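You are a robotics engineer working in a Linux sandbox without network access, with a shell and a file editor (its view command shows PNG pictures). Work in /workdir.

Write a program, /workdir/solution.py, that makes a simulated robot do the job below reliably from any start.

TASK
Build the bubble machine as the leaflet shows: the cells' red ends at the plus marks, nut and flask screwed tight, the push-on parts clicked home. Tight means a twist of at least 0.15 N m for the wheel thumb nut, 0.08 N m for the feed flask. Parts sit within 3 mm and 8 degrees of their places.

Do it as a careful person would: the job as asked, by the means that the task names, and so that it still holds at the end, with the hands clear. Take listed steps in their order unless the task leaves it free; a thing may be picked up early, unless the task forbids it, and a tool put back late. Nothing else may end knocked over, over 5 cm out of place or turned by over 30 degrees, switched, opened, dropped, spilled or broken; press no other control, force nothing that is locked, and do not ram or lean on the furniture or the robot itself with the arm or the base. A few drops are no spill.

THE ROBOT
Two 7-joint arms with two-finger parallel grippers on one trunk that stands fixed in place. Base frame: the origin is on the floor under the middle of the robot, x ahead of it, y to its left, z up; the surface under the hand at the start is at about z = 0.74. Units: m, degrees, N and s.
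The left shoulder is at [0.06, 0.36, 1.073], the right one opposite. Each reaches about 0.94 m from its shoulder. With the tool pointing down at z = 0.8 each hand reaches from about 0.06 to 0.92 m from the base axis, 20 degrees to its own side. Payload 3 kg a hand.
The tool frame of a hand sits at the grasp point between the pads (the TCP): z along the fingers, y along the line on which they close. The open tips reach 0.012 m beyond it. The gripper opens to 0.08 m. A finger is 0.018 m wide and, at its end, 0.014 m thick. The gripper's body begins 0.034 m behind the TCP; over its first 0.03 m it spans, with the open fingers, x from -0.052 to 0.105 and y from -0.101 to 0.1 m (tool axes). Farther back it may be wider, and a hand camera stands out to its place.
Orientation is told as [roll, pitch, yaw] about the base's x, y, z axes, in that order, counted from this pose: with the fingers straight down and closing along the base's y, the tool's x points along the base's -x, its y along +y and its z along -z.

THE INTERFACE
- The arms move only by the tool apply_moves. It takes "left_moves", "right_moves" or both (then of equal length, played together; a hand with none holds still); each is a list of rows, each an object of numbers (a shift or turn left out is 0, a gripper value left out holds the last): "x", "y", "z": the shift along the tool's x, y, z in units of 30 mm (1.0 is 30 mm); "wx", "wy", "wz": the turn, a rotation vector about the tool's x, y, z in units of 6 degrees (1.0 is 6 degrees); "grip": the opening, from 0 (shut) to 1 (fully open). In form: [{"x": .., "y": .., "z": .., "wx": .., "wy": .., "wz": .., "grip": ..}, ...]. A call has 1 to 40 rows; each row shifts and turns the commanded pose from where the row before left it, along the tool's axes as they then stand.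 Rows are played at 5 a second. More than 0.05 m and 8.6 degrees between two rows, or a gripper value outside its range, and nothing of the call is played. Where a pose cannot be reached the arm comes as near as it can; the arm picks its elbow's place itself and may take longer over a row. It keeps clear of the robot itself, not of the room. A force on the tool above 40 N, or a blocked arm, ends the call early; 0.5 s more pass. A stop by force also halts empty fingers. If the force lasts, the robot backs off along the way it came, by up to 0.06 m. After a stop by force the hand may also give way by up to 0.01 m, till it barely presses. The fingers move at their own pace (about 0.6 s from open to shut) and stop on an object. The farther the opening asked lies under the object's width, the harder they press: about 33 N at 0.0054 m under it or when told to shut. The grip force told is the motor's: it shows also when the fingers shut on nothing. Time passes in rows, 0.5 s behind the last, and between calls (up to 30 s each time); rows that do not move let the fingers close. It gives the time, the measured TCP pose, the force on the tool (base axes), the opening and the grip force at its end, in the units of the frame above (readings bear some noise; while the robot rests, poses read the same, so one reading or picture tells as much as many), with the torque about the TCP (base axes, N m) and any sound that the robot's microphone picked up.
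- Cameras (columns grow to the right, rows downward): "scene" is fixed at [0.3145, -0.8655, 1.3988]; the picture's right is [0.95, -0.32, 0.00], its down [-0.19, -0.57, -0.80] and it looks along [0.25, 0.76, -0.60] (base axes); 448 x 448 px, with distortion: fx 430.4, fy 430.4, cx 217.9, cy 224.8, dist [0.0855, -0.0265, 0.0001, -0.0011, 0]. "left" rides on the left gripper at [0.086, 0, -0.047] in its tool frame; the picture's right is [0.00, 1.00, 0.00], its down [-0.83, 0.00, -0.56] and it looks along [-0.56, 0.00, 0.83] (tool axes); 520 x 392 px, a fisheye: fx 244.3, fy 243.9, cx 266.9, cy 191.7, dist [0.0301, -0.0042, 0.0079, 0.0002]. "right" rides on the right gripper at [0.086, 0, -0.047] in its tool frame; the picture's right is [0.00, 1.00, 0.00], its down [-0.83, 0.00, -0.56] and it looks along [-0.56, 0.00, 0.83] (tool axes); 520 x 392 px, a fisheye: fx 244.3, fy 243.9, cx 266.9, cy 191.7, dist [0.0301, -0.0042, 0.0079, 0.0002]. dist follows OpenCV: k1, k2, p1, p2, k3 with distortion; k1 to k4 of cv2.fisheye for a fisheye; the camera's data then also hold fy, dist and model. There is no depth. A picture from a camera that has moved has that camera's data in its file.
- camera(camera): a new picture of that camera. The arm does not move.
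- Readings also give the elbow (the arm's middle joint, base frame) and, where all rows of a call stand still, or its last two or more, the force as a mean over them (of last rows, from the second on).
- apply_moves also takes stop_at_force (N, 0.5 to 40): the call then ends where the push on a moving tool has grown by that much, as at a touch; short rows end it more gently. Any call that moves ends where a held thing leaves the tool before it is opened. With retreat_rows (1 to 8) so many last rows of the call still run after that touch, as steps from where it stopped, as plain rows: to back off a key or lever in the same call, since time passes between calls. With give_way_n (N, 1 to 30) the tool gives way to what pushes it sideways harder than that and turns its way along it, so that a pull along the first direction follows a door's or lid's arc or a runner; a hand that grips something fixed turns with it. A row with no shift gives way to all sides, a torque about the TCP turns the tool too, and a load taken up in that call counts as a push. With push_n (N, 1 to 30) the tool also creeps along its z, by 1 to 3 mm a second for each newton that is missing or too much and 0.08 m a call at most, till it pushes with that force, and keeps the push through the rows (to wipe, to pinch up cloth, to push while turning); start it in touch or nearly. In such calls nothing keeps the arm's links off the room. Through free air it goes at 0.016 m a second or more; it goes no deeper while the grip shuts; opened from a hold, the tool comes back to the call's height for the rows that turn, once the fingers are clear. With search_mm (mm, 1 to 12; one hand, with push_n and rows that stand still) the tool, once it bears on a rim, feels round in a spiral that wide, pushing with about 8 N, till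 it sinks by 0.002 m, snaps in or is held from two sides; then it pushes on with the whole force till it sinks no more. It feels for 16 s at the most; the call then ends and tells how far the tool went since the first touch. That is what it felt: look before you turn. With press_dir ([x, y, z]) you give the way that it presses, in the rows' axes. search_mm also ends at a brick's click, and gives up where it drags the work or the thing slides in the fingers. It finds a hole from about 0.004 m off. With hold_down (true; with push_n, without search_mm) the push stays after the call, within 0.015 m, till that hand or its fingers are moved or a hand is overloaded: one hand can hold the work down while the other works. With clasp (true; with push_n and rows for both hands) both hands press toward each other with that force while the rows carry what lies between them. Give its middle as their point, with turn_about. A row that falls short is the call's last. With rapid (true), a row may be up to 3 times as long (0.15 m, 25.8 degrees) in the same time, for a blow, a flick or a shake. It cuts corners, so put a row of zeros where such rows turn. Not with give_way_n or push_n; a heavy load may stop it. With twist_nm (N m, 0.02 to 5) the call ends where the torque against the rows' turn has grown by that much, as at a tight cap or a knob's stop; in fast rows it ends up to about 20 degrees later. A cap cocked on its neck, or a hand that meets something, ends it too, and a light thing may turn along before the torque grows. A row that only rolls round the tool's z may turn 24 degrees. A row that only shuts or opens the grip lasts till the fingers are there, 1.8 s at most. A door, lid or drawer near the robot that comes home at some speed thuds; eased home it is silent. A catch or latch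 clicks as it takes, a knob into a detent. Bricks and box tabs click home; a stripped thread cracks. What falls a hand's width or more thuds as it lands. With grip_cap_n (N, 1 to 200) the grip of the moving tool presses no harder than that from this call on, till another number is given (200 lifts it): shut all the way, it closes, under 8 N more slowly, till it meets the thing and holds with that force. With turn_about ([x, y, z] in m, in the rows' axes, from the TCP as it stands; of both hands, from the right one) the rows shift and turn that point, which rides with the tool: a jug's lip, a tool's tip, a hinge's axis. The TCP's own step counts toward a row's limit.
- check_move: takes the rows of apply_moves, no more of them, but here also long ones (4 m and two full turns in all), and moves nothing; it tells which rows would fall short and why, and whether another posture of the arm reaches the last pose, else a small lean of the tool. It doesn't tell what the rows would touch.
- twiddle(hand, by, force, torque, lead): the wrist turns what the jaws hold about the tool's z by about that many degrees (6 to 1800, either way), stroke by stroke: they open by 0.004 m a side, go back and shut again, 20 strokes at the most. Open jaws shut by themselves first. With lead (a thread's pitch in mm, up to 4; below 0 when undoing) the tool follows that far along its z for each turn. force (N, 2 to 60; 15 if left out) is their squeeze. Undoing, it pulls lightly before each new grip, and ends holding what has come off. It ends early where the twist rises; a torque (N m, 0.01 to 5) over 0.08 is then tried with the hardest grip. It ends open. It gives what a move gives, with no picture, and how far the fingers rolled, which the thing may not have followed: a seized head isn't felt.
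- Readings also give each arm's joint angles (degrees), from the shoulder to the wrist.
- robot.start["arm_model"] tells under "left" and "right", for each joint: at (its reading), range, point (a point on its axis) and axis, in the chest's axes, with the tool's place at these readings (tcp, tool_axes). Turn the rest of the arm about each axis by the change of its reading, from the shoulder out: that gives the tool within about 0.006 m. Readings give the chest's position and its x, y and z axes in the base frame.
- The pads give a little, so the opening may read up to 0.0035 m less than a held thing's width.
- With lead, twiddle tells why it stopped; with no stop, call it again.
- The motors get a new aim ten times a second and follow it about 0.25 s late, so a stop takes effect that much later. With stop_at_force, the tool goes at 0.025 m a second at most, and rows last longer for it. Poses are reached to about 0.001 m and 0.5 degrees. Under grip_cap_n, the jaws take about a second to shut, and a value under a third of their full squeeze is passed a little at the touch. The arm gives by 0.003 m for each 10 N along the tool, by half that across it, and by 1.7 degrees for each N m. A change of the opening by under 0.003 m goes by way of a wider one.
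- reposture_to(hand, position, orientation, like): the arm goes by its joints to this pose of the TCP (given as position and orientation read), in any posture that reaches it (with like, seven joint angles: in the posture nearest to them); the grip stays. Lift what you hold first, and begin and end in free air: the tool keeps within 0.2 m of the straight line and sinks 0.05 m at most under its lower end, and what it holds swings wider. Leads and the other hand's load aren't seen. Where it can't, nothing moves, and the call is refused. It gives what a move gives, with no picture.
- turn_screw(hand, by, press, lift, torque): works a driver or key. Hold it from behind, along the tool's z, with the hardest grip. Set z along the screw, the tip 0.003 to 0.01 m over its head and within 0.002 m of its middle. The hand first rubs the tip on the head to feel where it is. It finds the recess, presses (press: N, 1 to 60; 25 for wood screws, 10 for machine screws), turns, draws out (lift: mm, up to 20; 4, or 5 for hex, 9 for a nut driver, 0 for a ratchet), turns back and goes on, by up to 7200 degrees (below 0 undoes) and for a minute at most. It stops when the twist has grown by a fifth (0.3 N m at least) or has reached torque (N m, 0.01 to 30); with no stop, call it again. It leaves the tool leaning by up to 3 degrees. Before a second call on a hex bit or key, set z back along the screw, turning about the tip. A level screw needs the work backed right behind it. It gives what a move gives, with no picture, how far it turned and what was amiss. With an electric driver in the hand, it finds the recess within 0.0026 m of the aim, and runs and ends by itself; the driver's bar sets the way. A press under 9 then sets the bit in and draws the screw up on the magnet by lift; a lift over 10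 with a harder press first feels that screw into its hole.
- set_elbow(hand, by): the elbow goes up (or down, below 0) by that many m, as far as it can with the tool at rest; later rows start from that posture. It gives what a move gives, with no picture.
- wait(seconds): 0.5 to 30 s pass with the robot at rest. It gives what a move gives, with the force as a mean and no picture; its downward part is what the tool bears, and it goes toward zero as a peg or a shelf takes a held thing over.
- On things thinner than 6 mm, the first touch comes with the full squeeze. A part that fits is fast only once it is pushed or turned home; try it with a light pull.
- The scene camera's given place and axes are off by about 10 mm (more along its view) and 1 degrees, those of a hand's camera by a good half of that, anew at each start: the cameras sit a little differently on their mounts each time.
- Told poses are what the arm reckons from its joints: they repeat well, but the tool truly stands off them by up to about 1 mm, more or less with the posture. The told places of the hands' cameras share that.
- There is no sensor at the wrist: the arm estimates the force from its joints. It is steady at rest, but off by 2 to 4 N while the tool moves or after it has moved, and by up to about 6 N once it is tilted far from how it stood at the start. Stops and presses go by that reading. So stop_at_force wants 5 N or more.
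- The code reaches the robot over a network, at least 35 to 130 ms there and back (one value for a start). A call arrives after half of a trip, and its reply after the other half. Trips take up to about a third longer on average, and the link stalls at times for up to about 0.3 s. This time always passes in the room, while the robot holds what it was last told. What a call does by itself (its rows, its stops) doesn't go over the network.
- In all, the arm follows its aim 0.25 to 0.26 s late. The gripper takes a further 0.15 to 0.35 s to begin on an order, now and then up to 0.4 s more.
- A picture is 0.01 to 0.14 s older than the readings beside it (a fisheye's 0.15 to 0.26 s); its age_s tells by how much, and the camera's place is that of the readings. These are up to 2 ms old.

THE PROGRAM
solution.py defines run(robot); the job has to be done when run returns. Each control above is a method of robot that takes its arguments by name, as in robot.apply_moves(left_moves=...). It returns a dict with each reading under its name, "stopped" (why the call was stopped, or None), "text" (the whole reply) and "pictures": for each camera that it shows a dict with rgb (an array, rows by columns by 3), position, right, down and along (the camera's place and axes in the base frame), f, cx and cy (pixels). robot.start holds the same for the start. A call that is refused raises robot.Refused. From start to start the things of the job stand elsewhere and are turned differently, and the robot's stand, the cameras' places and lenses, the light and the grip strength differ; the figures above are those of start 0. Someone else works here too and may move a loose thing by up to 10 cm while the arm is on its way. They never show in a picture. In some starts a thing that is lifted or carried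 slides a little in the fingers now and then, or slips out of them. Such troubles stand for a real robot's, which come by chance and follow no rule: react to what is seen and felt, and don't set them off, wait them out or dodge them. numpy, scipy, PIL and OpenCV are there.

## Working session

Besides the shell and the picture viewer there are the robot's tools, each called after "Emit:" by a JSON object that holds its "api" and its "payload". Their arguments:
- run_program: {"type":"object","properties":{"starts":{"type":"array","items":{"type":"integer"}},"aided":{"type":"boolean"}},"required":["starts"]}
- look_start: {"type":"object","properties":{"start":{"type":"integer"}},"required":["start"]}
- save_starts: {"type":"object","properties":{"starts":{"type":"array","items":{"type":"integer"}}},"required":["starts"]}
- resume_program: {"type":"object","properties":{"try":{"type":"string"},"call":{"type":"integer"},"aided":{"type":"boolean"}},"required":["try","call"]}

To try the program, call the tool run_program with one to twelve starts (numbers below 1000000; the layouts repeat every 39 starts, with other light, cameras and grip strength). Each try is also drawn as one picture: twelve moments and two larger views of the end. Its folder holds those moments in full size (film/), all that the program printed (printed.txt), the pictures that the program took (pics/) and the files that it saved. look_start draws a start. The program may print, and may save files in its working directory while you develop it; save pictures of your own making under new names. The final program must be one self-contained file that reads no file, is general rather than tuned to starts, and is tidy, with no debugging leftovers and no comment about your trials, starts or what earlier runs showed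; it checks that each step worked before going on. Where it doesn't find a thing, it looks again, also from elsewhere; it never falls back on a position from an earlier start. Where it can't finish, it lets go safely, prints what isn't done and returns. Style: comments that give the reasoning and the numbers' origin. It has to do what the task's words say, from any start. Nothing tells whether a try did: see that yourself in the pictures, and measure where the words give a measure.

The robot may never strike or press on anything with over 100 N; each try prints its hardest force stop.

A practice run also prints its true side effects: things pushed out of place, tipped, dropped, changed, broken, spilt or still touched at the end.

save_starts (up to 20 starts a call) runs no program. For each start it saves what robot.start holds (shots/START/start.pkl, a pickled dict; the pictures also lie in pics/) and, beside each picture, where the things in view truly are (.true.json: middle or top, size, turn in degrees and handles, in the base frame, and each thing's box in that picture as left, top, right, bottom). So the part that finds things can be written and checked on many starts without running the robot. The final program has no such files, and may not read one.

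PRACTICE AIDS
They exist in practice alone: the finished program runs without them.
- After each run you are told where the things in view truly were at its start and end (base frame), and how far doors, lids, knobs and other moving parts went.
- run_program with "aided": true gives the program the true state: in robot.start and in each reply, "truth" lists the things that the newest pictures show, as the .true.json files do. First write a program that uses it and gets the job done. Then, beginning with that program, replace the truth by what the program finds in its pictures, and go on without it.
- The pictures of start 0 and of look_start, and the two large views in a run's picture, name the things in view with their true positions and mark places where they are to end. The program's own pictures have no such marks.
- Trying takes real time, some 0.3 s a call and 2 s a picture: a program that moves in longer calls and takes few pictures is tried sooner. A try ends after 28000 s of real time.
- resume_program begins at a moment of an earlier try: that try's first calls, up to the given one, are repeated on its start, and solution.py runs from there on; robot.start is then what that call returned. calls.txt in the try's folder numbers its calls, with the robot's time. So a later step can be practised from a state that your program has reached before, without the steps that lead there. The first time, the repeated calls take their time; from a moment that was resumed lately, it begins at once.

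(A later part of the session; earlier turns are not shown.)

```bash
cd /workdir; cat src/47_find.py src/50_bench.py
```

```text
class Chart:
    """The table from above at some height over it, as several views show it together."""

    STEP = 5 * MM

    def __init__(self, views, height, hiding=(), middle=(0.6, 0.0), reach=0.75):
        self.tones, self.weights, self.layers = [], [], {}
        for view in views:
            patch = Patch(view, np.array([*middle, TABLE_Z + height]), int(reach / self.STEP), self.STEP, hiding)
            self.points = patch.points
            self.tones.append(patch.tones)
            # A view counts by the number of its pixels that fall on a cell.
            weight = (patch.seen & np.isinf(patch.depth)) / np.linalg.norm(self.points - view.eye, axis=-1) ** 3
            self.weights.append(weight.astype(np.float32))

    def layer(self, paint):
        if paint not in self.layers:
            total = sum(weight * likeness(tones, paint) for tones, weight in zip(self.tones, self.weights))
            self.layers[paint] = (total / (sum(self.weights) + 1e-3)).astype(np.float32)
        return self.layers[paint]

    def spots(self, paint, radius, taken=()):
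        """The places where a patch of paint of about that radius stands out from the table top, clearest first."""
        own, cells = self.layer(paint).copy(), radius / self.STEP
        for i, j in np.round((np.reshape(taken, (-1, 3)) - self.points[0, 0])[:, :2] / self.STEP).astype(int):
            own[max(i - 1, 0):max(i + 2, 0), max(j - 1, 0):max(j + 2, 0)] = 0
        merit = cv2.GaussianBlur(own, (0, 0), 0.4 * cells) - cv2.GaussianBlur(own, (0, 0), 1.2 * cells)
        merit *= cv2.GaussianBlur(self.layer("table"), (0, 0), 2 * cells) > 0.15
        while merit.max() > 0.02:
            i, j = np.unravel_index(merit.argmax(), merit.shape)
            yield self.points[i, j]
            cv2.circle(merit, (int(j), int(i)), int(cells + 1), 0, -1)


class Traces:
    """Where several views show the paints of a shape that none of the known bodies accounts for.

    This finds a dropped part that lies any way and at any height, as on the machine.
    """

    def __init__(self, views, shape, bodies):
        self.shape, self.maps, paints = shape, [], set(shape.paints) - {"mirror"}
        for view in views:
            size = view.rgb.shape[1::-1]
            pixels = np.stack(np.meshgrid(*(np.arange(0.5, side, 2) for side in size)), axis=-1)
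            depth, _, colour, _ = cast_scene([view.gripper, *bodies], view.eye, view.rays(pixels).reshape(-1, 3))
            known = np.any([(colour == PAINTS[paint][:3]).all(axis=1) for paint in paints], axis=0)
            known, depth = (cv2.resize(values.reshape(pixels.shape[:2]).astype(np.float32), size,
                                       interpolation=cv2.INTER_NEAREST) for values in (known, depth))
            own = cv2.dilate(np.max([likeness(view.tones, paint) for paint in paints], axis=0), np.ones((3, 3)))
            self.maps.append((view, own * (2 - cv2.dilate(known, np.ones((5, 5)))) - 1, depth))

    def cube(self, middle, cells, step):
        """Points on a grid, and how much the views speak for (1) or against (-1) the shape being at each."""
        points = middle + step * np.stack(np.meshgrid(*(np.arange(-n, n + 1) for n in cells), indexing="ij"), axis=-1)
        votes, voters = 0, 0
        for view, vote, depth in self.maps:
            pixels = view.project(points)
            seen = view.shows(pixels)
            columns, rows = np.moveaxis(np.round(pixels * seen[..., None]).astype(int), -1, 0)
            seen &= depth[rows, columns] > np.linalg.norm(points - view.eye, axis=-1) - MM
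            votes, voters = votes + seen * vote[rows, columns], voters + seen
        # What no view sees is most likely inside something else.
        return points, np.where(voters, votes / np.maximum(voters, 2), -0.5)

    def spots(self, near):
        """The clearest traces within 0.2 m of a point, up to the machine's height."""
        points, votes = self.cube(np.array([*near[:2], TABLE_Z + 0.08]), (40, 40, 16), 5 * MM)
        merit = gaussian_filter(np.maximum(votes, 0) ** 3, 1.0)
        while merit.max() > 0.02:
            spot = points[np.unravel_index(merit.argmax(), merit.shape)]
            yield spot
            merit[np.linalg.norm(points - spot, axis=-1) < 0.03 + self.shape.radius] = 0

    def poses(self, spot, count=6, tries=1500):
        """The best few distinct poses for the shape to lie within the trace at a spot, by random climbing."""
        shape, random, step = self.shape, np.random.default_rng(0), self.shape.radius / 15
        points, votes = self.cube(spot, (32, 32, 32), step)
        skin = shape.skin[random.choice(len(shape.skin), 80)] - shape.middle
        field, odds = gaussian_filter(votes, 0.7), np.maximum(votes, 0.01).ravel() ** 6

        def rate(middles, turns):
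            cells = (middles[:, None] + skin @ turns.as_matrix().transpose(0, 2, 1) - points[0, 0, 0]) / step
            return field[tuple(np.moveaxis(np.clip(np.round(cells).astype(int), 0, 64), -1, 0))].mean(axis=1)

        turns = Rotation.from_quat(random.normal(size=(tries, 4)))
        middles = (points.reshape(-1, 3)[random.choice(len(odds), tries, p=odds / odds.sum())]
                   - turns.apply(skin[random.integers(len(skin), size=tries)]))
        scores = rate(middles, turns)
        for spread in np.geomspace(0.5, 0.03, 90):
            new_middles = middles + 0.4 * spread * shape.radius * random.normal(size=(tries, 3))
            new_turns = Rotation.from_rotvec(spread * random.normal(size=(tries, 3))) * turns
            new_scores = rate(new_middles, new_turns)
            better = new_scores > scores
            middles[better], scores[better] = new_middles[better], new_scores[better]
            turns = Rotation.from_quat(np.where(better[:, None], new_turns.as_quat(), turns.as_quat()))
        axes = turns.as_matrix()
        for _ in range(count):
            best = scores.argmax()
            yield frame(middles[best], axes[best]) @ frame(-shape.middle)
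            alike = axes[:, :, 2] @ axes[best, :, 2] > 0.9
            scores[alike & (np.linalg.norm(middles - middles[best], axis=1) < 0.25 * shape.radius)] = -1


def best_views(views, point, count, hiding=()):
    """The nearest views that show a point unhidden."""
    def shows(view):
        depth = cast_scene([view.gripper, *hiding], view.eye, unit(point - view.eye)[None])[0][0]
        return view.shows(view.project(point), 12) and depth > np.linalg.norm(point - view.eye) - 15 * MM

    return [view for view in sorted(views, key=lambda v: np.linalg.norm(v.eye - point)) if shows(view)][:count]


def find_leaflet(views, base):
    """The leaflet's pose, from its foot: a line as long as the sheet, with table before it and paper behind it.

    Only a line up to 0.42 m behind the base counts: farther off the sheet is in nobody's way, and the table ends there.
    """
    chart = Chart(views, 0, middle=base[:2, 3], reach=0.55)
    size, length = len(chart.points), int(0.435 / chart.STEP)
    out = chart.points[..., :2] - base[:2, 3]
    near = (out[..., 0] > 0.08) & (np.linalg.norm(out, axis=-1) < 0.42)
    found = []
    for yaw in range(-40, 41, 2):
        warp = cv2.getRotationMatrix2D((size // 2, size // 2), -yaw, 1)
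        paper, table = (cv2.warpAffine(chart.layer(paint), warp, (size, size)) for paint in ("white", "table"))
        foot = np.roll(paper, -1, axis=0) * np.roll(table, 1, axis=0)
        merit = near * (2 * cv2.blur(foot, (length, 1)) - 1.5 * cv2.blur(foot, (length * 3 // 2, 1)))
        cell = np.unravel_index(merit.argmax(), merit.shape)
        at = chart.points[size // 2, size // 2] + turn("z", yaw) @ [*(np.array(cell) - size // 2), 0] * chart.STEP
        found.append((merit[cell], upright(*at, yaw - 90)))
    merit, pose = max(found, key=lambda entry: entry[0])
    return pose if merit > 0.2 else None


def find_plate(views):
    """The rough pose of the base's plate, which leaves open which end is which."""
    shape, found = SHAPES["plate"], []
    for spot in itertools.islice(Chart(views, DECK * MM).spots("purple", 0.11), 2):
        near = best_views(views, spot, 2)
        if near:
            pose = match(near, shape, [upright(*spot[:2], TABLE_Z, yaw) for yaw in range(0, 180, 6)], 0.05)[1]
            found.append(match(near, shape, [pose @ upright(0, 0, 0, yaw) for yaw in range(-4, 5)], 0.015))
    score, pose = max(found, key=lambda entry: entry[0], default=(0, None))
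    return pose if score > 0.5 else None


def right_way_round(views, pose):
    """Of the two ways that the base may stand on its plate's outline, the one whose post and sockets are seen."""
    return max((pose, pose @ upright(0, 0, 0, 180)), key=lambda way: evidence(views, SHAPES["base"], way))


def fingertip_edges(view):
    """The two sharp edges of each finger's pad: its tip, and the line along its white backing."""
    def sharp(points):
        outward = (abs(points[:, 1]) - view.opening / 2) / MM
        return (points[:, 0] > 8.9 * MM) & (points[:, 2] > -4 * MM) & (outward > 1.3) & (outward < 10)

    return Edges(view, fingertip_shape(view.opening / MM), view.tool, only=sharp)


def calibrate(views, shape, pose, reaches):
    """Finds how a camera truly sits on its hand from views of the base. Returns the base's pose and the agreement.

    The told mount may be off by 15 mm and a degree, which makes views from several sides disagree about the base.
    Once it is within a few pixels, the fingertips pin it down where it matters most: at the TCP.
    """
    lens = views[0].lens
    stiffness = 1 / np.array([0.02, 0.02, 0.001, 0.2, 0.01, 0.01, 0.01, 0.015, 0.015, 0.015])

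    def moved(step):
        return pose @ nudge(np.r_[step[:3], 0, 0, step[3]])

    def misses(step):
        return np.concatenate([edge.misses(moved(step) if edge in edges else edge.view.tool,
                                           edge.view.pose @ nudge(step[4:])) for edge in edges + tips])

    for turn_number, reach in enumerate(reaches):
        if turn_number % 3 == 0:
            edges = [Edges(view, shape, pose) for view in views]
            tips = [fingertip_edges(view) for view in views if reach <= 4]
        for edge in edges + tips:
            edge.search(pose if edge in edges else edge.view.tool, reach)
        offset = np.r_[0, 0, pose[2, 3] - TABLE_Z, 0, twist_of(lens.error)]
        # The views' own places are off by a quarter of a mm, so their many edges count as a tenth as many.
        trust = np.concatenate([edge.trust * (0.1 if edge in edges else 0.5) for edge in edges + tips])
        step = robust_step(*slopes(misses, 10), trust, reach, stiffness, offset)
        pose, lens.error = moved(step), lens.error @ nudge(step[4:])
    return pose, agreement(edges, pose)
# ---------------------------------------------------------------- what lies on the table

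# In the order in which they are looked for: plain white, grey and black things are told apart by what is left over.
KIT = ["hub", "cover", "rack", "stand", "duct", "dish", "nut", "gearbox", "wick", "flask", "fan", *["wand"] * 6,
       "cell", "cell", "arm", "knob", "motor"]
FIXTURES = ("rack", "stand")        # parts may lie on them; they stay where they are
# The merits of finds: true ones reach 0.7 to 0.9 and look-alikes about 0.4. A doubtful one gets a closer look.
SURE, DOUBTFUL = 0.55, 0.4


def best_find(finds, least):
    """The best of some (merit, pose) that is over a least merit, else a pose of None. A clear one ends the search."""
    best = least, None
    for find in finds:
        best = max(best, find, key=lambda entry: entry[0])
        if best[0] > 0.75:
            break
    return best


class Thing:
    """One thing on the bench."""

    def __init__(self, kind):
        self.kind, self.shape = kind, SHAPES[kind]
        self.pose = None            # in the room; None while it is held or not found
        self.last_seen = None       # the point to look at when it has gone missing
        self.parent = None          # once it is mounted: what it sits on,
        self.seat = None            # its pose on that,
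        self.number = None          # and which of its step's seats that is

    def __str__(self):
        return f"the {KINDS[self.kind].name if self.kind in KINDS else self.kind}"

    @property
    def middle(self):
        return self.last_seen if self.pose is None else carry(self.pose, self.shape.middle)

    @property
    def tall(self):
        """Whether it shows better 20 mm over the table than just over it."""
        return self.shape.high[2] > 24.5 * MM and self.kind != "cell"

    @property
    def loose(self):
        """Whether it is a part of the kit that isn't mounted yet."""
        return self.kind in KINDS and self.kind not in FIXTURES and self.parent is None

    def lose(self, near=None):
        self.last_seen = self.middle if near is None else near
        self.pose = self.parent = None


class Bench:
    """The things on the table and where they were last seen."""

    def __init__(self):
        self.base, self.leaflet = Thing("base"), Thing("leaflet")
        self.parts = [Thing(kind) for kind in KIT]
        self.top = np.zeros((0, 3))         # points of the table top,
        self.inside = np.zeros(0)           # and how far each is from its edges
        self.failures = []                  # the tool's poses at which something went wrong

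    def things(self, without=()):
        return [t for t in (self.base, self.leaflet, *self.parts) if t.pose is not None and t not in without]

    def bodies(self, without=()):
        return [(thing.shape, thing.pose) for thing in self.things(without)]

    def cloud(self, without=()):
        return np.concatenate([np.zeros((0, 3)), *(carry(pose, shape.skin) for shape, pose in self.bodies(without))])

    def open_step(self):
        """The first step that isn't done: the sort of part, what it goes on and the free seats there, by number."""
        for kind, on, seats in mounting_plan():
            done = [part.number for part in self.parts if part.kind == kind and part.parent]
            if len(done) < len(seats):
                return kind, self.named(on), {n: seat for n, seat in enumerate(seats) if n not in done}
        return None

    def named(self, kind):
        return next(thing for thing in (self.base, *self.parts) if thing.kind == kind)

    def strays(self):
        """The loose parts that lie on the machine."""
        def over_plate(part):
            return (abs(carry(inverse(self.base.pose) @ part.pose, part.shape.skin)[:, :2])
                    < SHAPES["plate"].high[:2] - 2 * MM).all(axis=1).any()

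        return [part for part in self.things() if part.loose and over_plate(part)]

    def machine(self, upto):
        """Stand-ins for the parts of all steps up to that of one kind, as they are to sit on the base."""
        ghosts, poses = [], {"base": self.base.pose}
        for kind, on, seats in mounting_plan():
            for seat in seats:
                ghost = Thing(kind)
                ghost.parent, ghost.pose = self.base, poses[on] @ seat
                poses[kind] = ghost.pose
                ghosts.append(ghost)
            if kind == upto:
                return ghosts

    def place(self, thing, pose):
        """Notes a new pose for a thing and all that is mounted on it."""
        thing.pose = pose
        if thing.parent:
            thing.seat = inverse(thing.parent.pose) @ pose
        for part in self.parts:
            if part.parent is thing:
                self.place(part, pose @ part.seat)

    def chart_top(self, views):
        """Notes where there is table to set things on: all that looks like it, with the things on it filled in."""
        chart = Chart(views, 0)
        top = cv2.morphologyEx((chart.layer("table") > 0.5).astype(np.uint8), cv2.MORPH_CLOSE, np.ones((21, 21)))
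        inside = cv2.distanceTransform(top, cv2.DIST_L2, 3)[::3, ::3] * chart.STEP
        self.top, self.inside = chart.points[::3, ::3][inside > 0.05], inside[inside > 0.05]

    def measure(self, thing, views, poses, span, may_lean=False):
        """The best (merit, pose) for a loose thing near some poses; the merit joins its outline and its edges."""
        shape, others = thing.shape, self.bodies([thing])
        score, pose = match(views, shape, poses, span, others)
        if score < 0.25:
            return 0.0, pose
        # The hub's pins hardly show in its outline.
        pose, agreed = max((fit(views, shape, pose @ upright(0, 0, 0, yaw), FLAT, others)
                            for yaw in range(0, 60 if thing.kind == "hub" else 1, 10)),
                           key=lambda found: thing.kind == "hub" and evidence(views, shape, found[0], others))
        if len(views) > 1 and (may_lean or lean_of(pose) > 0.01 or thing.kind == "flask"):
            # It may lie on the rack, lean on its edge or stand in the stand, which takes two views to tell.
            pose, agreed = fit(views, shape, pose, ALL_SIX, others, (5, 3, 2, 2, 2), doubt=(0.01, 0.2))
        return math.sqrt(score * agreed), settled(thing.kind, pose)

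    def finds_on_table(self, thing, views, chart, ways):
        """The (merit, pose) of each likely place for a thing on the table, lying in any of some ways."""
        radius = thing.shape.radius
        # Parts may lie on fixtures, but no two parts share their room, nor two fixtures.
        taken = self.cloud([t for t in self.things()
                            if t not in self.parts or (t.kind in FIXTURES) != (thing.kind in FIXTURES)])
        spots = chart.spots(KINDS[thing.kind].paint, min(radius, 0.02 if thing.tall else 0.06), taken)
        for spot in itertools.islice((spot for spot in spots if spot[0] < 1.05), 4):    # no hand reaches farther out
            if near := best_views(views, spot, 3, self.bodies()):
                merit, pose = self.measure(thing, near, resting_poses(thing.kind, ways, *spot[:2]), 0.012 + 0.3 * radius)
                away = KDTree(np.vstack([taken, [9, 9, 9]])).query(carry(pose, thing.shape.skin))[0]
                if np.mean(away < 4 * MM) < 0.3:
                    yield merit, pose

    def finds_on_seats(self, thing, views, point, reach):
        """The same for a part that may have dropped into a seat of its own near a point."""
        kind, parent, seats = self.open_step() or (None, None, {})
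        for pose in (parent.pose @ seat for seat in seats.values() if kind == thing.kind):
            if np.linalg.norm((carry(pose, thing.shape.middle) - point)[:2]) < reach:
                turns = [pose @ upright(0, 0, 0, yaw) for yaw in range(0, KINDS[kind].repeat % 180 or 1, 12)]
                yield self.measure(thing, views, turns, 2 * MM, may_lean=True)

    def finds_on_top(self, thing, views, point):
        """The same for a thing that may have fallen on others near a point."""
        traces = Traces(views, thing.shape, self.bodies([thing]))
        for spot in itertools.islice(traces.spots(point), 2):
            if len(near := best_views(views, spot, 4, self.bodies([thing]))) > 1:
                yield from (self.measure(thing, near, [pose], 3 * MM) for pose in traces.poses(spot, 4))

    def search(self, views):
        """Looks all over the views for all the things as they are laid out. Doubtful finds are only noted."""
        charts = {tall: Chart(views, (20 if tall else 5) * MM, self.bodies(self.parts)) for tall in (False, True)}
        for count in (1, None):
            for thing in self.parts:
                if thing.pose is None:
                    ways = KINDS[thing.kind].rests[:count]
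                    merit, thing.pose = best_find(self.finds_on_table(thing, views, charts[thing.tall], ways), DOUBTFUL)
                    note("  search", thing.kind, merit, *(() if thing.pose is None else (thing.middle / MM, lean_of(thing.pose))))  # dev
                    if thing.pose is not None and (merit < SURE or count is None):
                        thing.lose()

    def locate(self, thing, views, near=None):
        """The likeliest point for a missing thing to be at, within 0.3 m of some point or anywhere; or None."""
        area = () if near is None else (near[:2], 0.3)
        chart = Chart(views, (20 if thing.tall else 5) * MM, self.bodies(self.parts), *area)
        finds = self.finds_on_table(thing, views, chart, KINDS[thing.kind].rests)
        if near is not None:
            finds = itertools.chain(finds, self.finds_on_seats(thing, views, near, 0.1), self.finds_on_top(thing, views, near))
        merit, pose = best_find(finds, 0.25)
        note("  locate", thing.kind, merit, *(() if pose is None else (carry(pose, thing.shape.middle) / MM, lean_of(pose))))  # dev
        return None if pose is None else carry(pose, thing.shape.middle)

    def identify(self, thing, views, spot):
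        """Works out from close views how a thing lies at a spot: on the table, in a seat or on other things."""
        others, kind = self.bodies([thing]), thing.kind
        starts = [[way] for pose in Traces(views, thing.shape, others).poses(spot, 4)
                  for way in (pose, end_over_end(kind, pose))]
        if spot[2] < TABLE_Z + thing.shape.radius + 0.01:
            starts += [resting_poses(kind, [way], *spot[:2]) for way in KINDS[kind].rests]
        finds = [*(self.measure(thing, views, poses, 8 * MM, may_lean=True) for poses in starts),
                 *self.finds_on_seats(thing, views, spot, 0.025)]
        # Many parts have the same outline either way up, and then their inner edges decide.
        turned_over = end_over_end(kind, max(finds, key=lambda find: find[0])[1])
        finds.append(self.measure(thing, views, [turned_over], 2 * MM, may_lean=True))
        dev_finds(self, thing, views, spot, finds)  # dev
        thing.pose = max((pose for merit, pose in finds if merit > SURE), default=None,
                         key=lambda pose: evidence(views, thing.shape, pose, others))

    def notice(self, view, load=()):
        """Gives up the places of loose things where a view shows bare table, and returns those things."""
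        gone = []
        for thing in self.things():
            if thing in self.parts and thing.parent is None and np.linalg.norm(thing.middle - view.eye) < 0.35:
                score = match([view], thing.shape, [thing.pose], 3 * MM, [*self.bodies([thing]), *load])[0]
                if score < -0.25:
                    note("  gone", thing.kind, score)  # dev
                    thing.lose()
                    gone.append(thing)
        return gone

    def measure_base(self, view, load=()):
        """Measures the base anew and returns whether it is still about there.

        The arm's own error of up to a mm changes with its posture, so the base is let rise and lean a little: that
        puts its sockets where this posture will find them.
        """
        flat = upright(*self.base.pose[:2, 3], TABLE_Z, yaw_of(self.base.pose))
        pose, agreed = fit([view], self.base.shape, flat, ALL_SIX, [*self.bodies([self.base]), *load], (8, 5, 3, 2, 2),
                           doubt=((5 * MM, 5 * MM, MM), (0.002, 0.002, 0.05)))
        note("  base", agreed, twist_of(inverse(self.base.pose) @ pose) / MM)  # dev
        if agreed > 0.45:
            self.place(self.base, pose)
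        return agreed > 0.45

    def measure_mounted(self, part, view, load=()):
        """Measures where a part that others go on sits within the play of its seat; the hub turns freely."""
        wands = [wand for wand in self.parts if wand.kind == "wand" and wand.parent is part]
        shape = wheel_shape(tuple(sorted(wand.number for wand in wands))) if wands else part.shape
        others, found = [*self.bodies([part, *wands]), *load], []
        for yaw in (0, -7, 7, -14, 14, -21, 21, -28, 28) if part.kind == "hub" else (0,):
            pose, agreed = fit([view], shape, part.pose @ upright(0, 0, 0, yaw), FLAT, others, (4, 2, 2, 2, 2),
                               doubt=(MM, 0.1))
            found.append((evidence([view], shape, pose, others), agreed, pose))
        merit, agreed, pose = max(found, key=lambda entry: entry[0])
        note("  parent", part.kind, merit, agreed, twist_of(inverse(part.pose) @ pose) / MM, yaw_of(inverse(self.base.pose) @ pose))  # dev
        if agreed > 0.4:
            self.place(part, pose)

    def sits_right(self, part, views):
        """Whether views show a mounted part down on its seat: to 2.5 mm and 6 degrees, inside the task's limits."""
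        pose, agreed = fit(views, part.shape, part.pose, ALL_SIX, self.bodies([part]), (8, 5, 3, 2, 2),
                           doubt=((MM, MM, 5 * MM), (0.02, 0.02, 0.1)))
        off, turned = misfit(part.kind, pose, part.pose)
        note("  seated", part.kind, agreed, off, turned)  # dev
        return agreed > 0.45 and off[2] < 2.5 and turned < 6
```

```bash
cd /workdir; cat src/60_hand.py src/65_plan.py
```

```text
# ---------------------------------------------------------------- hands

SHOULDERS = {"left": np.array([0.06, 0.36, 1.073]), "right": np.array([0.06, -0.36, 1.073])}
SIDES = {"left": 1.0, "right": -1.0}
FULL_OPENING = 80.0                     # mm
ROW_SHIFT, ROW_TURN = 0.03, 6.0         # the units of a row
BRISK, STEADY, GENTLE = 0.045, 0.02, 0.005      # metres a row; the limit is 0.05
TOUCH = 7.0                             # N: safely over the 4 N by which the force reading wanders in motion
FOLDED = 0.493                          # the most stretch left in an arm, 5 degrees before the elbow's stop
WRIST = (0, 0, -0.21)                   # where the last joint lies in the tool's frame, by the arm's model


def tool_pose(at, yaw, pitch=0.0):
    """The tool at a point, turned by yaw; a pitch above 0 raises the camera's side."""
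    return frame(at, turn("z", yaw) @ turn("y", pitch) @ HAND_DOWN)


def backed(tool, distance):
    """A tool's pose drawn back along its fingers."""
    return tool @ frame((0, 0, -distance))


def split_turn(axes):
    """A tool's axes as a yaw and the rotation vector of the tilt that follows it."""
    _, _, z, w = Rotation.from_matrix(axes @ HAND_DOWN).as_quat()
    yaw = math.degrees(2 * math.atan2(z, w))
    return yaw, Rotation.from_matrix(turn("z", -yaw) @ axes @ HAND_DOWN).as_rotvec()


class Trouble(Exception):
    """A step that didn't work."""


class Hand:
    """One arm with its gripper and camera. Openings are in mm."""

    def __init__(self, robot, side, readings):
        self.robot, self.side, self.readings = robot, side, readings
        self.lens = Lens(robot.start["pictures"][side])
        self.aim = self.pose            # rows count from the pose last commanded, not from the one reached
        self.part = None                # what it holds,
        self.hold = None                # that part's pose in the tool's frame,
        self.width = 0.0                # and the opening at which the fingers stopped on it

    def read(self, name):
        return np.array(self.readings[f"{self.side}_{name}"], float)

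    @property
    def pose(self):
        axes = Rotation.from_euler("xyz", self.read("orientation"), degrees=True).as_matrix()
        return frame(self.read("position"), axes @ HAND_DOWN)

    @property
    def opening(self):
        return float(self.read("gripper_width")) / MM

    @property
    def load(self):
        """What it holds, as a list of bodies."""
        return [(self.part.shape, self.pose @ self.hold)] if self.part else []

    def easy_yaw(self, point):
        """The tool's yaw at a point with the last joint in the middle of its range of -209 to 119 degrees."""
        out = point[:2] - SHOULDERS[self.side][:2]
        return math.degrees(math.atan2(out[1], out[0])) - 45 * SIDES[self.side]

    def wrist_turn(self, pose):
        """How far the last joint is from the middle of its range at a pose, with the elbow up."""
        return wrap(split_turn(pose[:3, :3])[0] - self.easy_yaw(pose[:3, 3]))

    def stretch(self, pose):
        """How far the arm is from its full length at a pose, in m.

        By the arm's model the last joint lies 0.088 m beside the wrist, which is at most 0.719 m from the shoulder.
        """
        out = carry(pose, WRIST) - SHOULDERS[self.side]
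        along = out @ pose[:3, 2]
        return 0.719 - math.hypot(along, np.linalg.norm(out - along * pose[:3, 2]) - 0.088)

    def strain(self, pose):
        """A cost that grows toward the limits of arm and wrist at a pose and on the way in, and is endless beyond."""
        stretches, wrist = (self.stretch(pose), self.stretch(backed(pose, 0.05))), abs(self.wrist_turn(pose))
        slack = min(*stretches, FOLDED - max(stretches))
        # Far over on the other side it would meet the other arm, even with that at rest.
        across = max(0, *(-SIDES[self.side] * carry(pose, np.array([(0, 0, 0), WRIST]))[:, 1]))
        if slack < 8 * MM or wrist > 152 or across > 0.34:
            return math.inf
        return (0.02 / slack) ** 2 + (wrist / 110) ** 4 + (across / 0.22) ** 4

    def within_reach(self, pose, spare=0.03):
        """The pose, shifted level toward the shoulder or away from it as far as need be."""
        inward = unit((SHOULDERS[self.side] - pose[:3, 3]) * (1, 1, 0))
        for _ in range(60):
            stretch = self.stretch(pose)
            if not spare < stretch < FOLDED - spare:
                pose = shifted(pose, math.copysign(5 * MM, FOLDED / 2 - stretch) * inward)
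        return pose

    def path(self, line, pace, spin=8.0, ease=True):
        """Poses a row apart along a line of poses; the yaw goes the way round that the wrist allows."""
        values = np.array([[*pose[:3, 3], self.easy_yaw(pose[:3, 3]) + self.wrist_turn(pose), *split_turn(pose[:3, :3])[1]]
                           for pose in line])
        changes = np.diff(values, axis=0)
        small = np.array([gap(a, b)[1] < 12 for a, b in itertools.pairwise(line)])
        changes[small, 3] = wrap(changes[small, 3])
        values[1:] = values[0] + np.cumsum(changes, axis=0)
        angles = abs(changes[:, 3]) + np.degrees(np.linalg.norm(changes[:, 4:], axis=1))
        marks = np.r_[0, np.cumsum(np.maximum(np.linalg.norm(changes[:, :3], axis=1) / pace, angles / spin))]
        count = max(1, math.ceil(marks[-1]))
        steps = np.ones(count) if count < 3 or not ease else np.r_[0.5, np.ones(count - 1), 0.6, 0.25]
        rows = np.transpose([np.interp(np.cumsum(steps) / steps.sum() * marks[-1], marks, column) for column in values.T])
        return [frame(v[:3], turn("z", v[3]) @ Rotation.from_rotvec(v[4:]).as_matrix() @ HAND_DOWN) for v in rows]

    def call(self, name, **arguments):
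        """Calls one of the robot's controls, notes the readings, and checks that a held part is still there."""
        before = self.pose[:3, 3]
        reply = getattr(self.robot, name)(**arguments)
        self.readings.update(reply)
        if self.part and (self.opening < 0.7 * self.width or "left the tool" in reply["text"]):
            part, self.part, back = self.part, None, before - self.pose[:3, 3]
            # The fingers take a moment to shut and the arm to stop, so it fell a little way back.
            part.lose(self.pose[:3, 3] + unit(back) * min(0.1, np.linalg.norm(back)))
            raise Trouble(f"{part} slipped out of the fingers")
        return reply

    def play(self, poses, opening=None, **options):
        """Plays poses as rows, 40 to a call, and returns the last reply."""
        scale = np.repeat([ROW_SHIFT, math.radians(ROW_TURN)], 3)
        for first in range(0, len(poses), 40):
            batch = poses[first:first + 40]
            rows = [dict(zip(("x", "y", "z", "wx", "wy", "wz"), map(float, twist_of(inverse(a) @ b) / scale)))
                    for a, b in zip([self.aim, *batch], batch)]
            if opening is not None:
                rows[0]["grip"] = float(np.clip(opening / FULL_OPENING, 0, 1))
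            reply = self.call("apply_moves", **{self.side + "_moves": rows}, **options)
            off, turned = gap(batch[-1], self.pose)
            # The arm lands within 0.3 mm of its aim, so half of a small miss is taken for an error in the aim.
            share = 1.0 if reply["stopped"] or "push_n" in options or off > MM or turned > 1 else 0.5
            self.aim = batch[-1] @ nudge(share * twist_of(inverse(batch[-1]) @ self.pose))
            if reply["stopped"] or off > 0.01:
                break
        return reply

    def move(self, *legs, pace=BRISK, opening=None, **options):
        """Moves along legs, each a pose or a line of poses, and eases off at the end of each."""
        poses = [self.aim]
        for leg in legs:
            poses += self.path([poses[-1], *np.reshape(leg, (-1, 4, 4))], pace)
        return self.play(poses[1:], opening, **options)

    def feel(self, goal):
        """Moves slowly toward a pose till it touches something."""
        return self.move(goal, pace=GENTLE, stop_at_force=TOUCH)

    def press(self, force, **options):
        """Pushes straight down with a force for a second, or as long as a search takes."""
        way = [float(value) for value in -self.aim[2, :3]]
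        return self.play([self.aim] * 5, push_n=force, press_dir=way, **options)

    def raise_elbow(self):
        """The elbow sags sideways over many moves, which uses up the last joint's range; this puts it back on top."""
        shoulder = SHOULDERS[self.side]
        aside = np.cross(unit((carry(self.pose, WRIST) - shoulder) * (1, 1, 0)), self.read("elbow") - shoulder)[2]
        if abs(aside) > 0.09:
            before = self.pose  # dev
            self.call("set_elbow", hand=self.side, by=0.3)
            self.aim = self.pose
            note("  elbow", self.side, aside, np.cross(unit((carry(self.pose, WRIST) - shoulder) * (1, 1, 0)), self.read("elbow") - shoulder)[2], gap(before, self.pose)[0] / MM)  # dev

    def unwind(self):
        """Rolls the tool back from the end of the last joint's range, where screwing leaves it."""
        wound = SIDES[self.side] * (self.read("joint angles")[6] + 45)
        rolls = np.arange(8, abs(wound) - 70, 8)
        if len(rolls):
            self.play([self.aim @ upright(0, 0, 0, math.copysign(roll, wound)) for roll in rolls])

    def look(self):
        """A picture from where the hand stands. It may be 0.26 s old, so the hand first rests."""
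        self.call("wait", seconds=0.5)
        picture = self.robot.camera(camera=self.side)["pictures"][self.side]
        return View(picture, self.lens, self.pose, self.opening * MM)
# ---------------------------------------------------------------- planning

FINGERTIPS = 12.0           # mm beyond the TCP
# The plays, in mm, by which the fingers open wider than a part, best first: to take a part its place is known to a mm
# or two, to leave it exactly.
TAKING, LEAVING = (22, 14, 8), (14, 9, 5)
DETOUR = 10.0               # the cost of setting a part down on the way; the same as that of only 1.2 mm of room


def hand_boxes(width, opening):
    """The hand in mm as boxes that run back without end: x from and to, |y| from and to, and the foremost z.

    The fingers' boxes cover their way from the opening to the width of what they close on.
    """
    return np.array([(-9, 9, width / 2, opening / 2 + 14.5, FINGERTIPS), (-10, 10, width / 2, opening / 2 + 19, -7),
                     (-11, 11, width / 2, opening / 2 + 27, -13), (-23, 23, 0, 104, -34), (-32, 32, 0, 104, -66),
                     (-53, -23, 0, 17, -44), (23, 70, 0, 8, -62), (68, 105, 0, 17, -47), (-90, 90, 0, 90, -105)], float)


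def room(tool, points, width=0.0, opening=FULL_OPENING):
    """How many mm the hand keeps from the points as it comes in along its own z; below 0 it would hit them."""
    local = carry(inverse(tool), points) / MM
    local = local[(local[:, 2] < FINGERTIPS + 0.5) & (abs(local[:, :2]) < 150).all(axis=1)]
    x, y, z = local[:, :1], abs(local[:, 1:2]), local[:, 2:]
    x0, x1, y0, y1, z1 = hand_boxes(width, opening).T
    out = np.stack([np.maximum(x0 - x, x - x1), np.maximum(np.where(y0 > 0, y0, -99) - y, y - y1), z - z1])
    return float((np.linalg.norm(np.maximum(out, 0), axis=0) + np.minimum(out.max(axis=0), 0)).min(initial=45))


def over_table(tool, opening):
    """How many mm the hand's lowest corner is over the table."""
    corners = [(x, s * y, z) for x0, x1, _, y, z in hand_boxes(0, opening) for x in (x0, x1) for s in (-1, 1)]
    return (carry(tool, np.array(corners) * MM)[:, 2].min() - TABLE_Z) / MM


@dataclasses.dataclass
class Stop:
    """A pose of the tool where it takes or leaves a part, with the opening there and the loose parts in the way."""

    cost: float
    tool: np.ndarray
    opening: float = 0.0
    room: float = 0.0               # mm
    blockers: tuple = ()


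@dataclasses.dataclass
class Grasp:
    """A way to hold a part, and how the part is set on the table from there."""

    hold: np.ndarray                # the part's pose in the tool's frame
    width: float
    released: np.ndarray = None     # its pose over the origin as it is let go, which may lean,
    rest: np.ndarray = None         # and as it then comes to lie
    cost: float = 0.0


@dataclasses.dataclass
class Errand:
    """A way to carry a part: by which hand, how it is held, from where, and to which seat or place on the table."""

    hand: Hand
    part: Thing
    grasp: Grasp
    take: Stop
    leave: Stop
    number: int = None          # the seat's number in its step; None for the table

    @property
    def end(self):
        return self.leave.tool @ self.grasp.hold

    @property
    def cost(self):
        return self.take.cost + self.leave.cost + DETOUR * (self.number is None)

    @property
    def blockers(self):
        return self.take.blockers + self.leave.blockers


def by_cost(options):
    """The options that will do, cheapest first."""
    return sorted((option for option in options if option.cost < math.inf), key=lambda option: option.cost)


@functools.cache
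def repeats(kind):
    """The turns about its own z that leave a part as it was. A cell's would roll the hand over, so it has none."""
    return np.array([upright(0, 0, 0, yaw) for yaw in range(0, 360, 360 if kind == "cell" else KINDS[kind].repeat or 15)])


def usable(tool):
    """Whether the fingers close within 25 degrees of level, and the hand leans by no more than 62."""
    return abs(tool[2, 1]) < 0.42 and tool[2, 2] < -0.47


def grips_on(name):
    """The ways to take hold of a part from any side: (frame whose z points back along the hand, width, cost)."""
    kind, pitches = KINDS[name], np.arange(-180, 180, 7.5)
    if name == "cell":          # anywhere along it, or between its ends
        return ([(frame((0, 0, z * MM), turn("z", yaw) @ turn("y", pitch)), kind.width, abs(z - 25) / 10)
                 for z in (25, 12, 38) for yaw in kind.across for pitch in pitches]
                + [(frame((0, 0, 25 * MM), turn("y", -90) @ turn("z", yaw) @ turn("y", pitch)), 50, 1)
                   for yaw in (90, -90) for pitch in range(-30, 31, 15)])
    # The middle of what the pads hold lies 8 mm beyond the TCP. Square sockets can be taken lengthwise too.
    places = [(frame((0, 0, (kind.grip[2] - 8) * MM), turn("z", yaw)), kind.width, 0)
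              for yaw in ((0, 90, 180, 270) if kind.repeat == 360 else kind.across)]
    places += [(frame((x * MM, 0, z * MM), turn("x", 90 * (axis == "z")) @ turn("z", yaw)), width, 1)
               for x, z, axis, width in kind.handles
               for yaw in {(yaw + half) % 360 for yaw in kind.across for half in (0, 180)}]
    return [(place @ tipped((pitch, 0)), width, cost) for place, width, cost in places for pitch in pitches]


@functools.cache
def releases(name, across):
    """The ways to let a part go on the table with the fingers closed along one of its axes: (cost, released, rest).

    It may lean about that axis and fall to rest by itself. The share of its toppling angle that is allowed grows with
    that angle, since a tall part would swing over to its other side where a flat one just falls flat.
    """
    kind, shape, options = KINDS[name], SHAPES[name], []
    for (rank, (lean, roll)), half in itertools.product(enumerate(kind.rests), (0, 180)):
        rest = resting(name, (lean, roll + half), 0, 0, 0)
        if half and kind.repeat not in (0, 180) or abs(rest[2, :3] @ across) > 0.2:
            continue
        options.append((2 * DETOUR * rank, rest, rest))
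        for side in (-1, 1):
            poses = [rest @ nudge(np.r_[0, 0, 0, side * math.radians(angle) * np.array(across)]) for angle in range(91)]
            # It falls back for as long as leaning lifts its middle; the first 5 degrees pass over the model's bumps.
            heights = [np.mean(z) - np.min(z) for z in (carry(pose, shape.skin)[:, 2] for pose in poses)]
            topples = 5 + np.argmax(np.diff(heights[5:], append=0) < 0)
            for angle in range(topples ** 2 // 90, 3, -7):
                released = raised(poses[angle], TABLE_Z - carry(poses[angle], shape.skin)[:, 2].min())
                options.append((2 * DETOUR * rank + 1 + angle / 15, released, rest))
    return sorted(options, key=lambda option: option[0])


@functools.cache
def relay_grasps(name):
    """All the grasps from which a part can be set on the table. The deeper it lies in the fingers, the better."""
    grasps, points = [], np.vstack([SHAPES[name].skin, SHAPES[name].crease_points])
    for (grip, width, cost), back in itertools.product(grips_on(name), (0, 3, 6, 8, 10, 12)):
        tool = backed(grip @ frame(axes=HAND_DOWN), back * MM)
        # The fingers must meet nothing wider, even if they go in 1.5 mm too far.
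        if room(backed(tool, -1.5 * MM), points, width + 4, width + TAKING[-1]) > 0.5:
            for more, released, rest in releases(name, tuple(grip[:3, 1].round(6))):
                if usable(released @ tool) and over_table(released @ tool, width + LEAVING[-1]) > 1:
                    grasps.append(Grasp(inverse(tool), width, released, rest, cost + more + (back / 7) ** 3))
                    break
    return by_cost(grasps)


class Planner:
    """Finds the ways to carry one part among the other things, in the end to one of its numbered seats."""

    def __init__(self, hands, bench, part, seats=None, foresee=False):
        """With foresee, the machine is taken to be built as far as it will be at the part's turn."""
        self.hands, self.bench, self.part, self.kind = hands, bench, part, KINDS[part.kind]
        self.machine = bench.machine(part.kind)
        self.others = self.survey(bench.things([part]))
        seats = seats or dict(enumerate(ghost.pose for ghost in self.machine if ghost.kind == part.kind))
        # The ways to finish: by which hand, with which grasp, at which Stop and seat. The hand is upright then.
        self.endings, rest = [], resting(part.kind, self.kind.rests[0], 0, 0, 0)
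        for hand, yaw, number in itertools.product(hands, self.kind.across, seats):
            tool = frame(np.array(self.kind.grip) * MM, rest[:3, :3].T @ turn("z", yaw) @ HAND_DOWN)
            grasp = Grasp(inverse(tool), self.kind.width, rest, rest)
            leave = self.best_stop(hand, seats[number], grasp, LEAVING)
            if leave.cost < math.inf:
                self.endings.append((hand, grasp, leave, number))
        if foresee:
            self.others += self.survey(self.machine)

    @staticmethod
    def survey(things):
        return [(thing, thing.middle, carry(thing.pose, thing.shape.skin)) for thing in things]

    def rate(self, hand, tool, width, plays):
        """A pose as a Stop with the best of the plays. Its cost grows as the room shrinks to what things are known to."""
        strain, best = hand.strain(tool), Stop(math.inf, tool)
        # What has gone wrong once is tried another way, if there is one.
        strain += DETOUR / 2 * sum(off < 8 * MM and turned < 25 for off, turned in
                                   (gap(tool, failure) for failure in self.bench.failures))
        near = [(thing, points) for thing, middle, points in self.others
                if np.linalg.norm(middle - tool[:3, 3]) < 0.2 + thing.shape.radius]
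        for rank, play in enumerate(plays):
            opening = min(width + play, FULL_OPENING)
            if strain + rank < best.cost and over_table(tool, opening) > 1:
                rooms = {thing: room(tool, points, width, opening) for thing, points in near}
                blockers = tuple(thing for thing in rooms if thing.loose and rooms[thing] < 2)
                free = min((rooms[thing] for thing in rooms if thing not in blockers), default=45)
                cost = strain + rank + 12 / free + DETOUR * len(blockers) if free > 0.8 else math.inf
                if cost < best.cost:
                    best = Stop(cost, tool, opening, free, blockers)
        return best

    def tools(self, pose, grasp):
        """The tool's poses for a grasp on the part, with that turned in any way that leaves it the same."""
        return [tool for tool in pose @ repeats(self.part.kind) @ inverse(grasp.hold) if usable(tool)]

    def best_stop(self, hand, pose, grasp, plays):
        stops = by_cost(self.rate(hand, tool, grasp.width, plays) for tool in self.tools(pose, grasp))
        return stops[0] if stops else Stop(math.inf, pose @ inverse(grasp.hold))

    def mountings(self):
        """The errands that take the part straight to a seat."""
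        for hand, grasp, leave, number in self.endings:
            yield Errand(hand, self.part, grasp, self.best_stop(hand, self.part.pose, grasp, TAKING), leave, number)

    def spots(self, hand, count=8):
        """The best (cost, point) to set the part down: with room and table round it, in reach now and at its turn.

        The hand's body passes over what is lower than 44 mm, and needs 115 mm beside what is taller.
        """
        top, radius = self.bench.top, self.part.shape.radius
        cloud = np.concatenate([points for _, _, points in self.others + self.survey(self.machine)])
        tall = cloud[(cloud[:, 2] > TABLE_Z + 0.044) | (self.part.shape.high[2] > 0.051)]
        near, near_tall = (KDTree(points[:, :2]).query(top[:, :2])[0] for points in (cloud, tall))
        out = {one: np.linalg.norm((top - SHOULDERS[one.side])[:, :2], axis=1) for one in self.hands}
        far = np.maximum(out[hand], np.min([out[one] for one, *_ in self.endings or [(hand,)]], axis=0))
        way = np.linalg.norm(top - self.part.middle, axis=1)
        costs = (100 * np.maximum(0, radius + 0.04 - near) + 60 * np.maximum(0, 0.115 - near_tall)
                 + 100 * np.maximum(0, far - 0.75) + 50 * np.maximum(0, 0.12 - self.bench.inside) + 2 * way)
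        costs[(near < radius + 0.012) | (way < 0.05)] = math.inf
        while count and costs.min() < math.inf:
            point, count = top[costs.argmin()], count - 1
            yield costs.min(), point
            costs[np.linalg.norm(top - point, axis=1) < 0.05] = math.inf

    def sequels(self, rest):
        """The ways to take the part up again from a rest over the origin: (cost of what follows, hand, tool's pose)."""
        relays = ((2 * DETOUR + grasp.cost, hand, tool) for grasp in relay_grasps(self.part.kind)
                  for tool in self.tools(rest, grasp) if over_table(tool, grasp.width + TAKING[-1]) > 1
                  for hand in self.hands)
        return [*((leave.cost, hand, tool) for hand, grasp, leave, _ in self.endings for tool in self.tools(rest, grasp)),
                *itertools.islice(relays, 16)]

    def set_downs(self, hand, grasp, take):
        """The errands that set the part down at a free spot from one grasp."""
        sequels = self.sequels(grasp.rest)
        for (cost, (x, y, _)), yaw in itertools.product(self.spots(hand), range(0, 360, 30)):
            place = upright(x, y, 0, yaw)
            leave = self.rate(hand, place @ grasp.released @ inverse(grasp.hold), grasp.width, LEAVING)
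            if leave.cost < math.inf:
                leave.cost += cost + min([20 * DETOUR, *(more + one.strain(place @ tool) for more, one, tool in sequels)])
                yield Errand(hand, self.part, grasp, take, leave)

    def relays(self, count=4):
        """The errands that set the part down elsewhere, from each hand's best few grasps."""
        for hand in self.hands:
            takes = []
            for grasp in relay_grasps(self.part.kind):
                if len(takes) >= count and takes[count - 1][0].cost < grasp.cost + 2:
                    break
                take = self.best_stop(hand, self.part.pose, grasp, TAKING)
                if take.cost < math.inf:
                    take.cost += grasp.cost + (180 - lean_of(take.tool)) / 25
                    takes = sorted([*takes, (take, grasp)], key=lambda entry: entry[0].cost)
            for take, grasp in takes[:count]:
                yield from self.set_downs(hand, grasp, take)


def first_free(errands, hands, bench):
    """The cheapest errand with nothing in its way, or one that clears the way for it; None if there is neither."""
    clearings = {}
    for errand in by_cost(errands):
        if not errand.blockers:
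            return errand
        for blocker in errand.blockers:
            if blocker not in clearings:
                clearings[blocker] = by_cost(e for e in Planner(hands, bench, blocker).relays() if not e.blockers)
            if clearings[blocker]:
                return clearings[blocker][0]
    return None


def next_errand(hands, bench, parts, seats=None):
    """What to do next to get one of some like parts onto one of some seats, or else just elsewhere; or None.

    A part that lies too far out or on its side is first set down elsewhere, and so is one that stands in the way.
    """
    planners = [Planner(hands, bench, part, seats) for part in parts if part.pose is not None]
    errands = by_cost(errand for planner in planners if seats for errand in planner.mountings())
    if all(errand.take.cost > DETOUR for errand in errands):
        errands += [errand for planner in planners for errand in planner.relays()]
    return first_free(errands, hands, bench)


def in_shadow(hands, bench):
    """The parts that lie so near the machine that no hand could take them at their turn, when it has grown."""
    wheel_row = carry(bench.base.pose, np.array([(x, WHEEL_ROW, 0) for x in (MOTOR_AT, 0, POST_AT)]) * MM)
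    return [part for part in bench.things()
            if part.loose and np.linalg.norm(wheel_row - part.middle, axis=1).min() < 0.22
            and not by_cost(Planner(hands, bench, part, foresee=True).mountings())]
```

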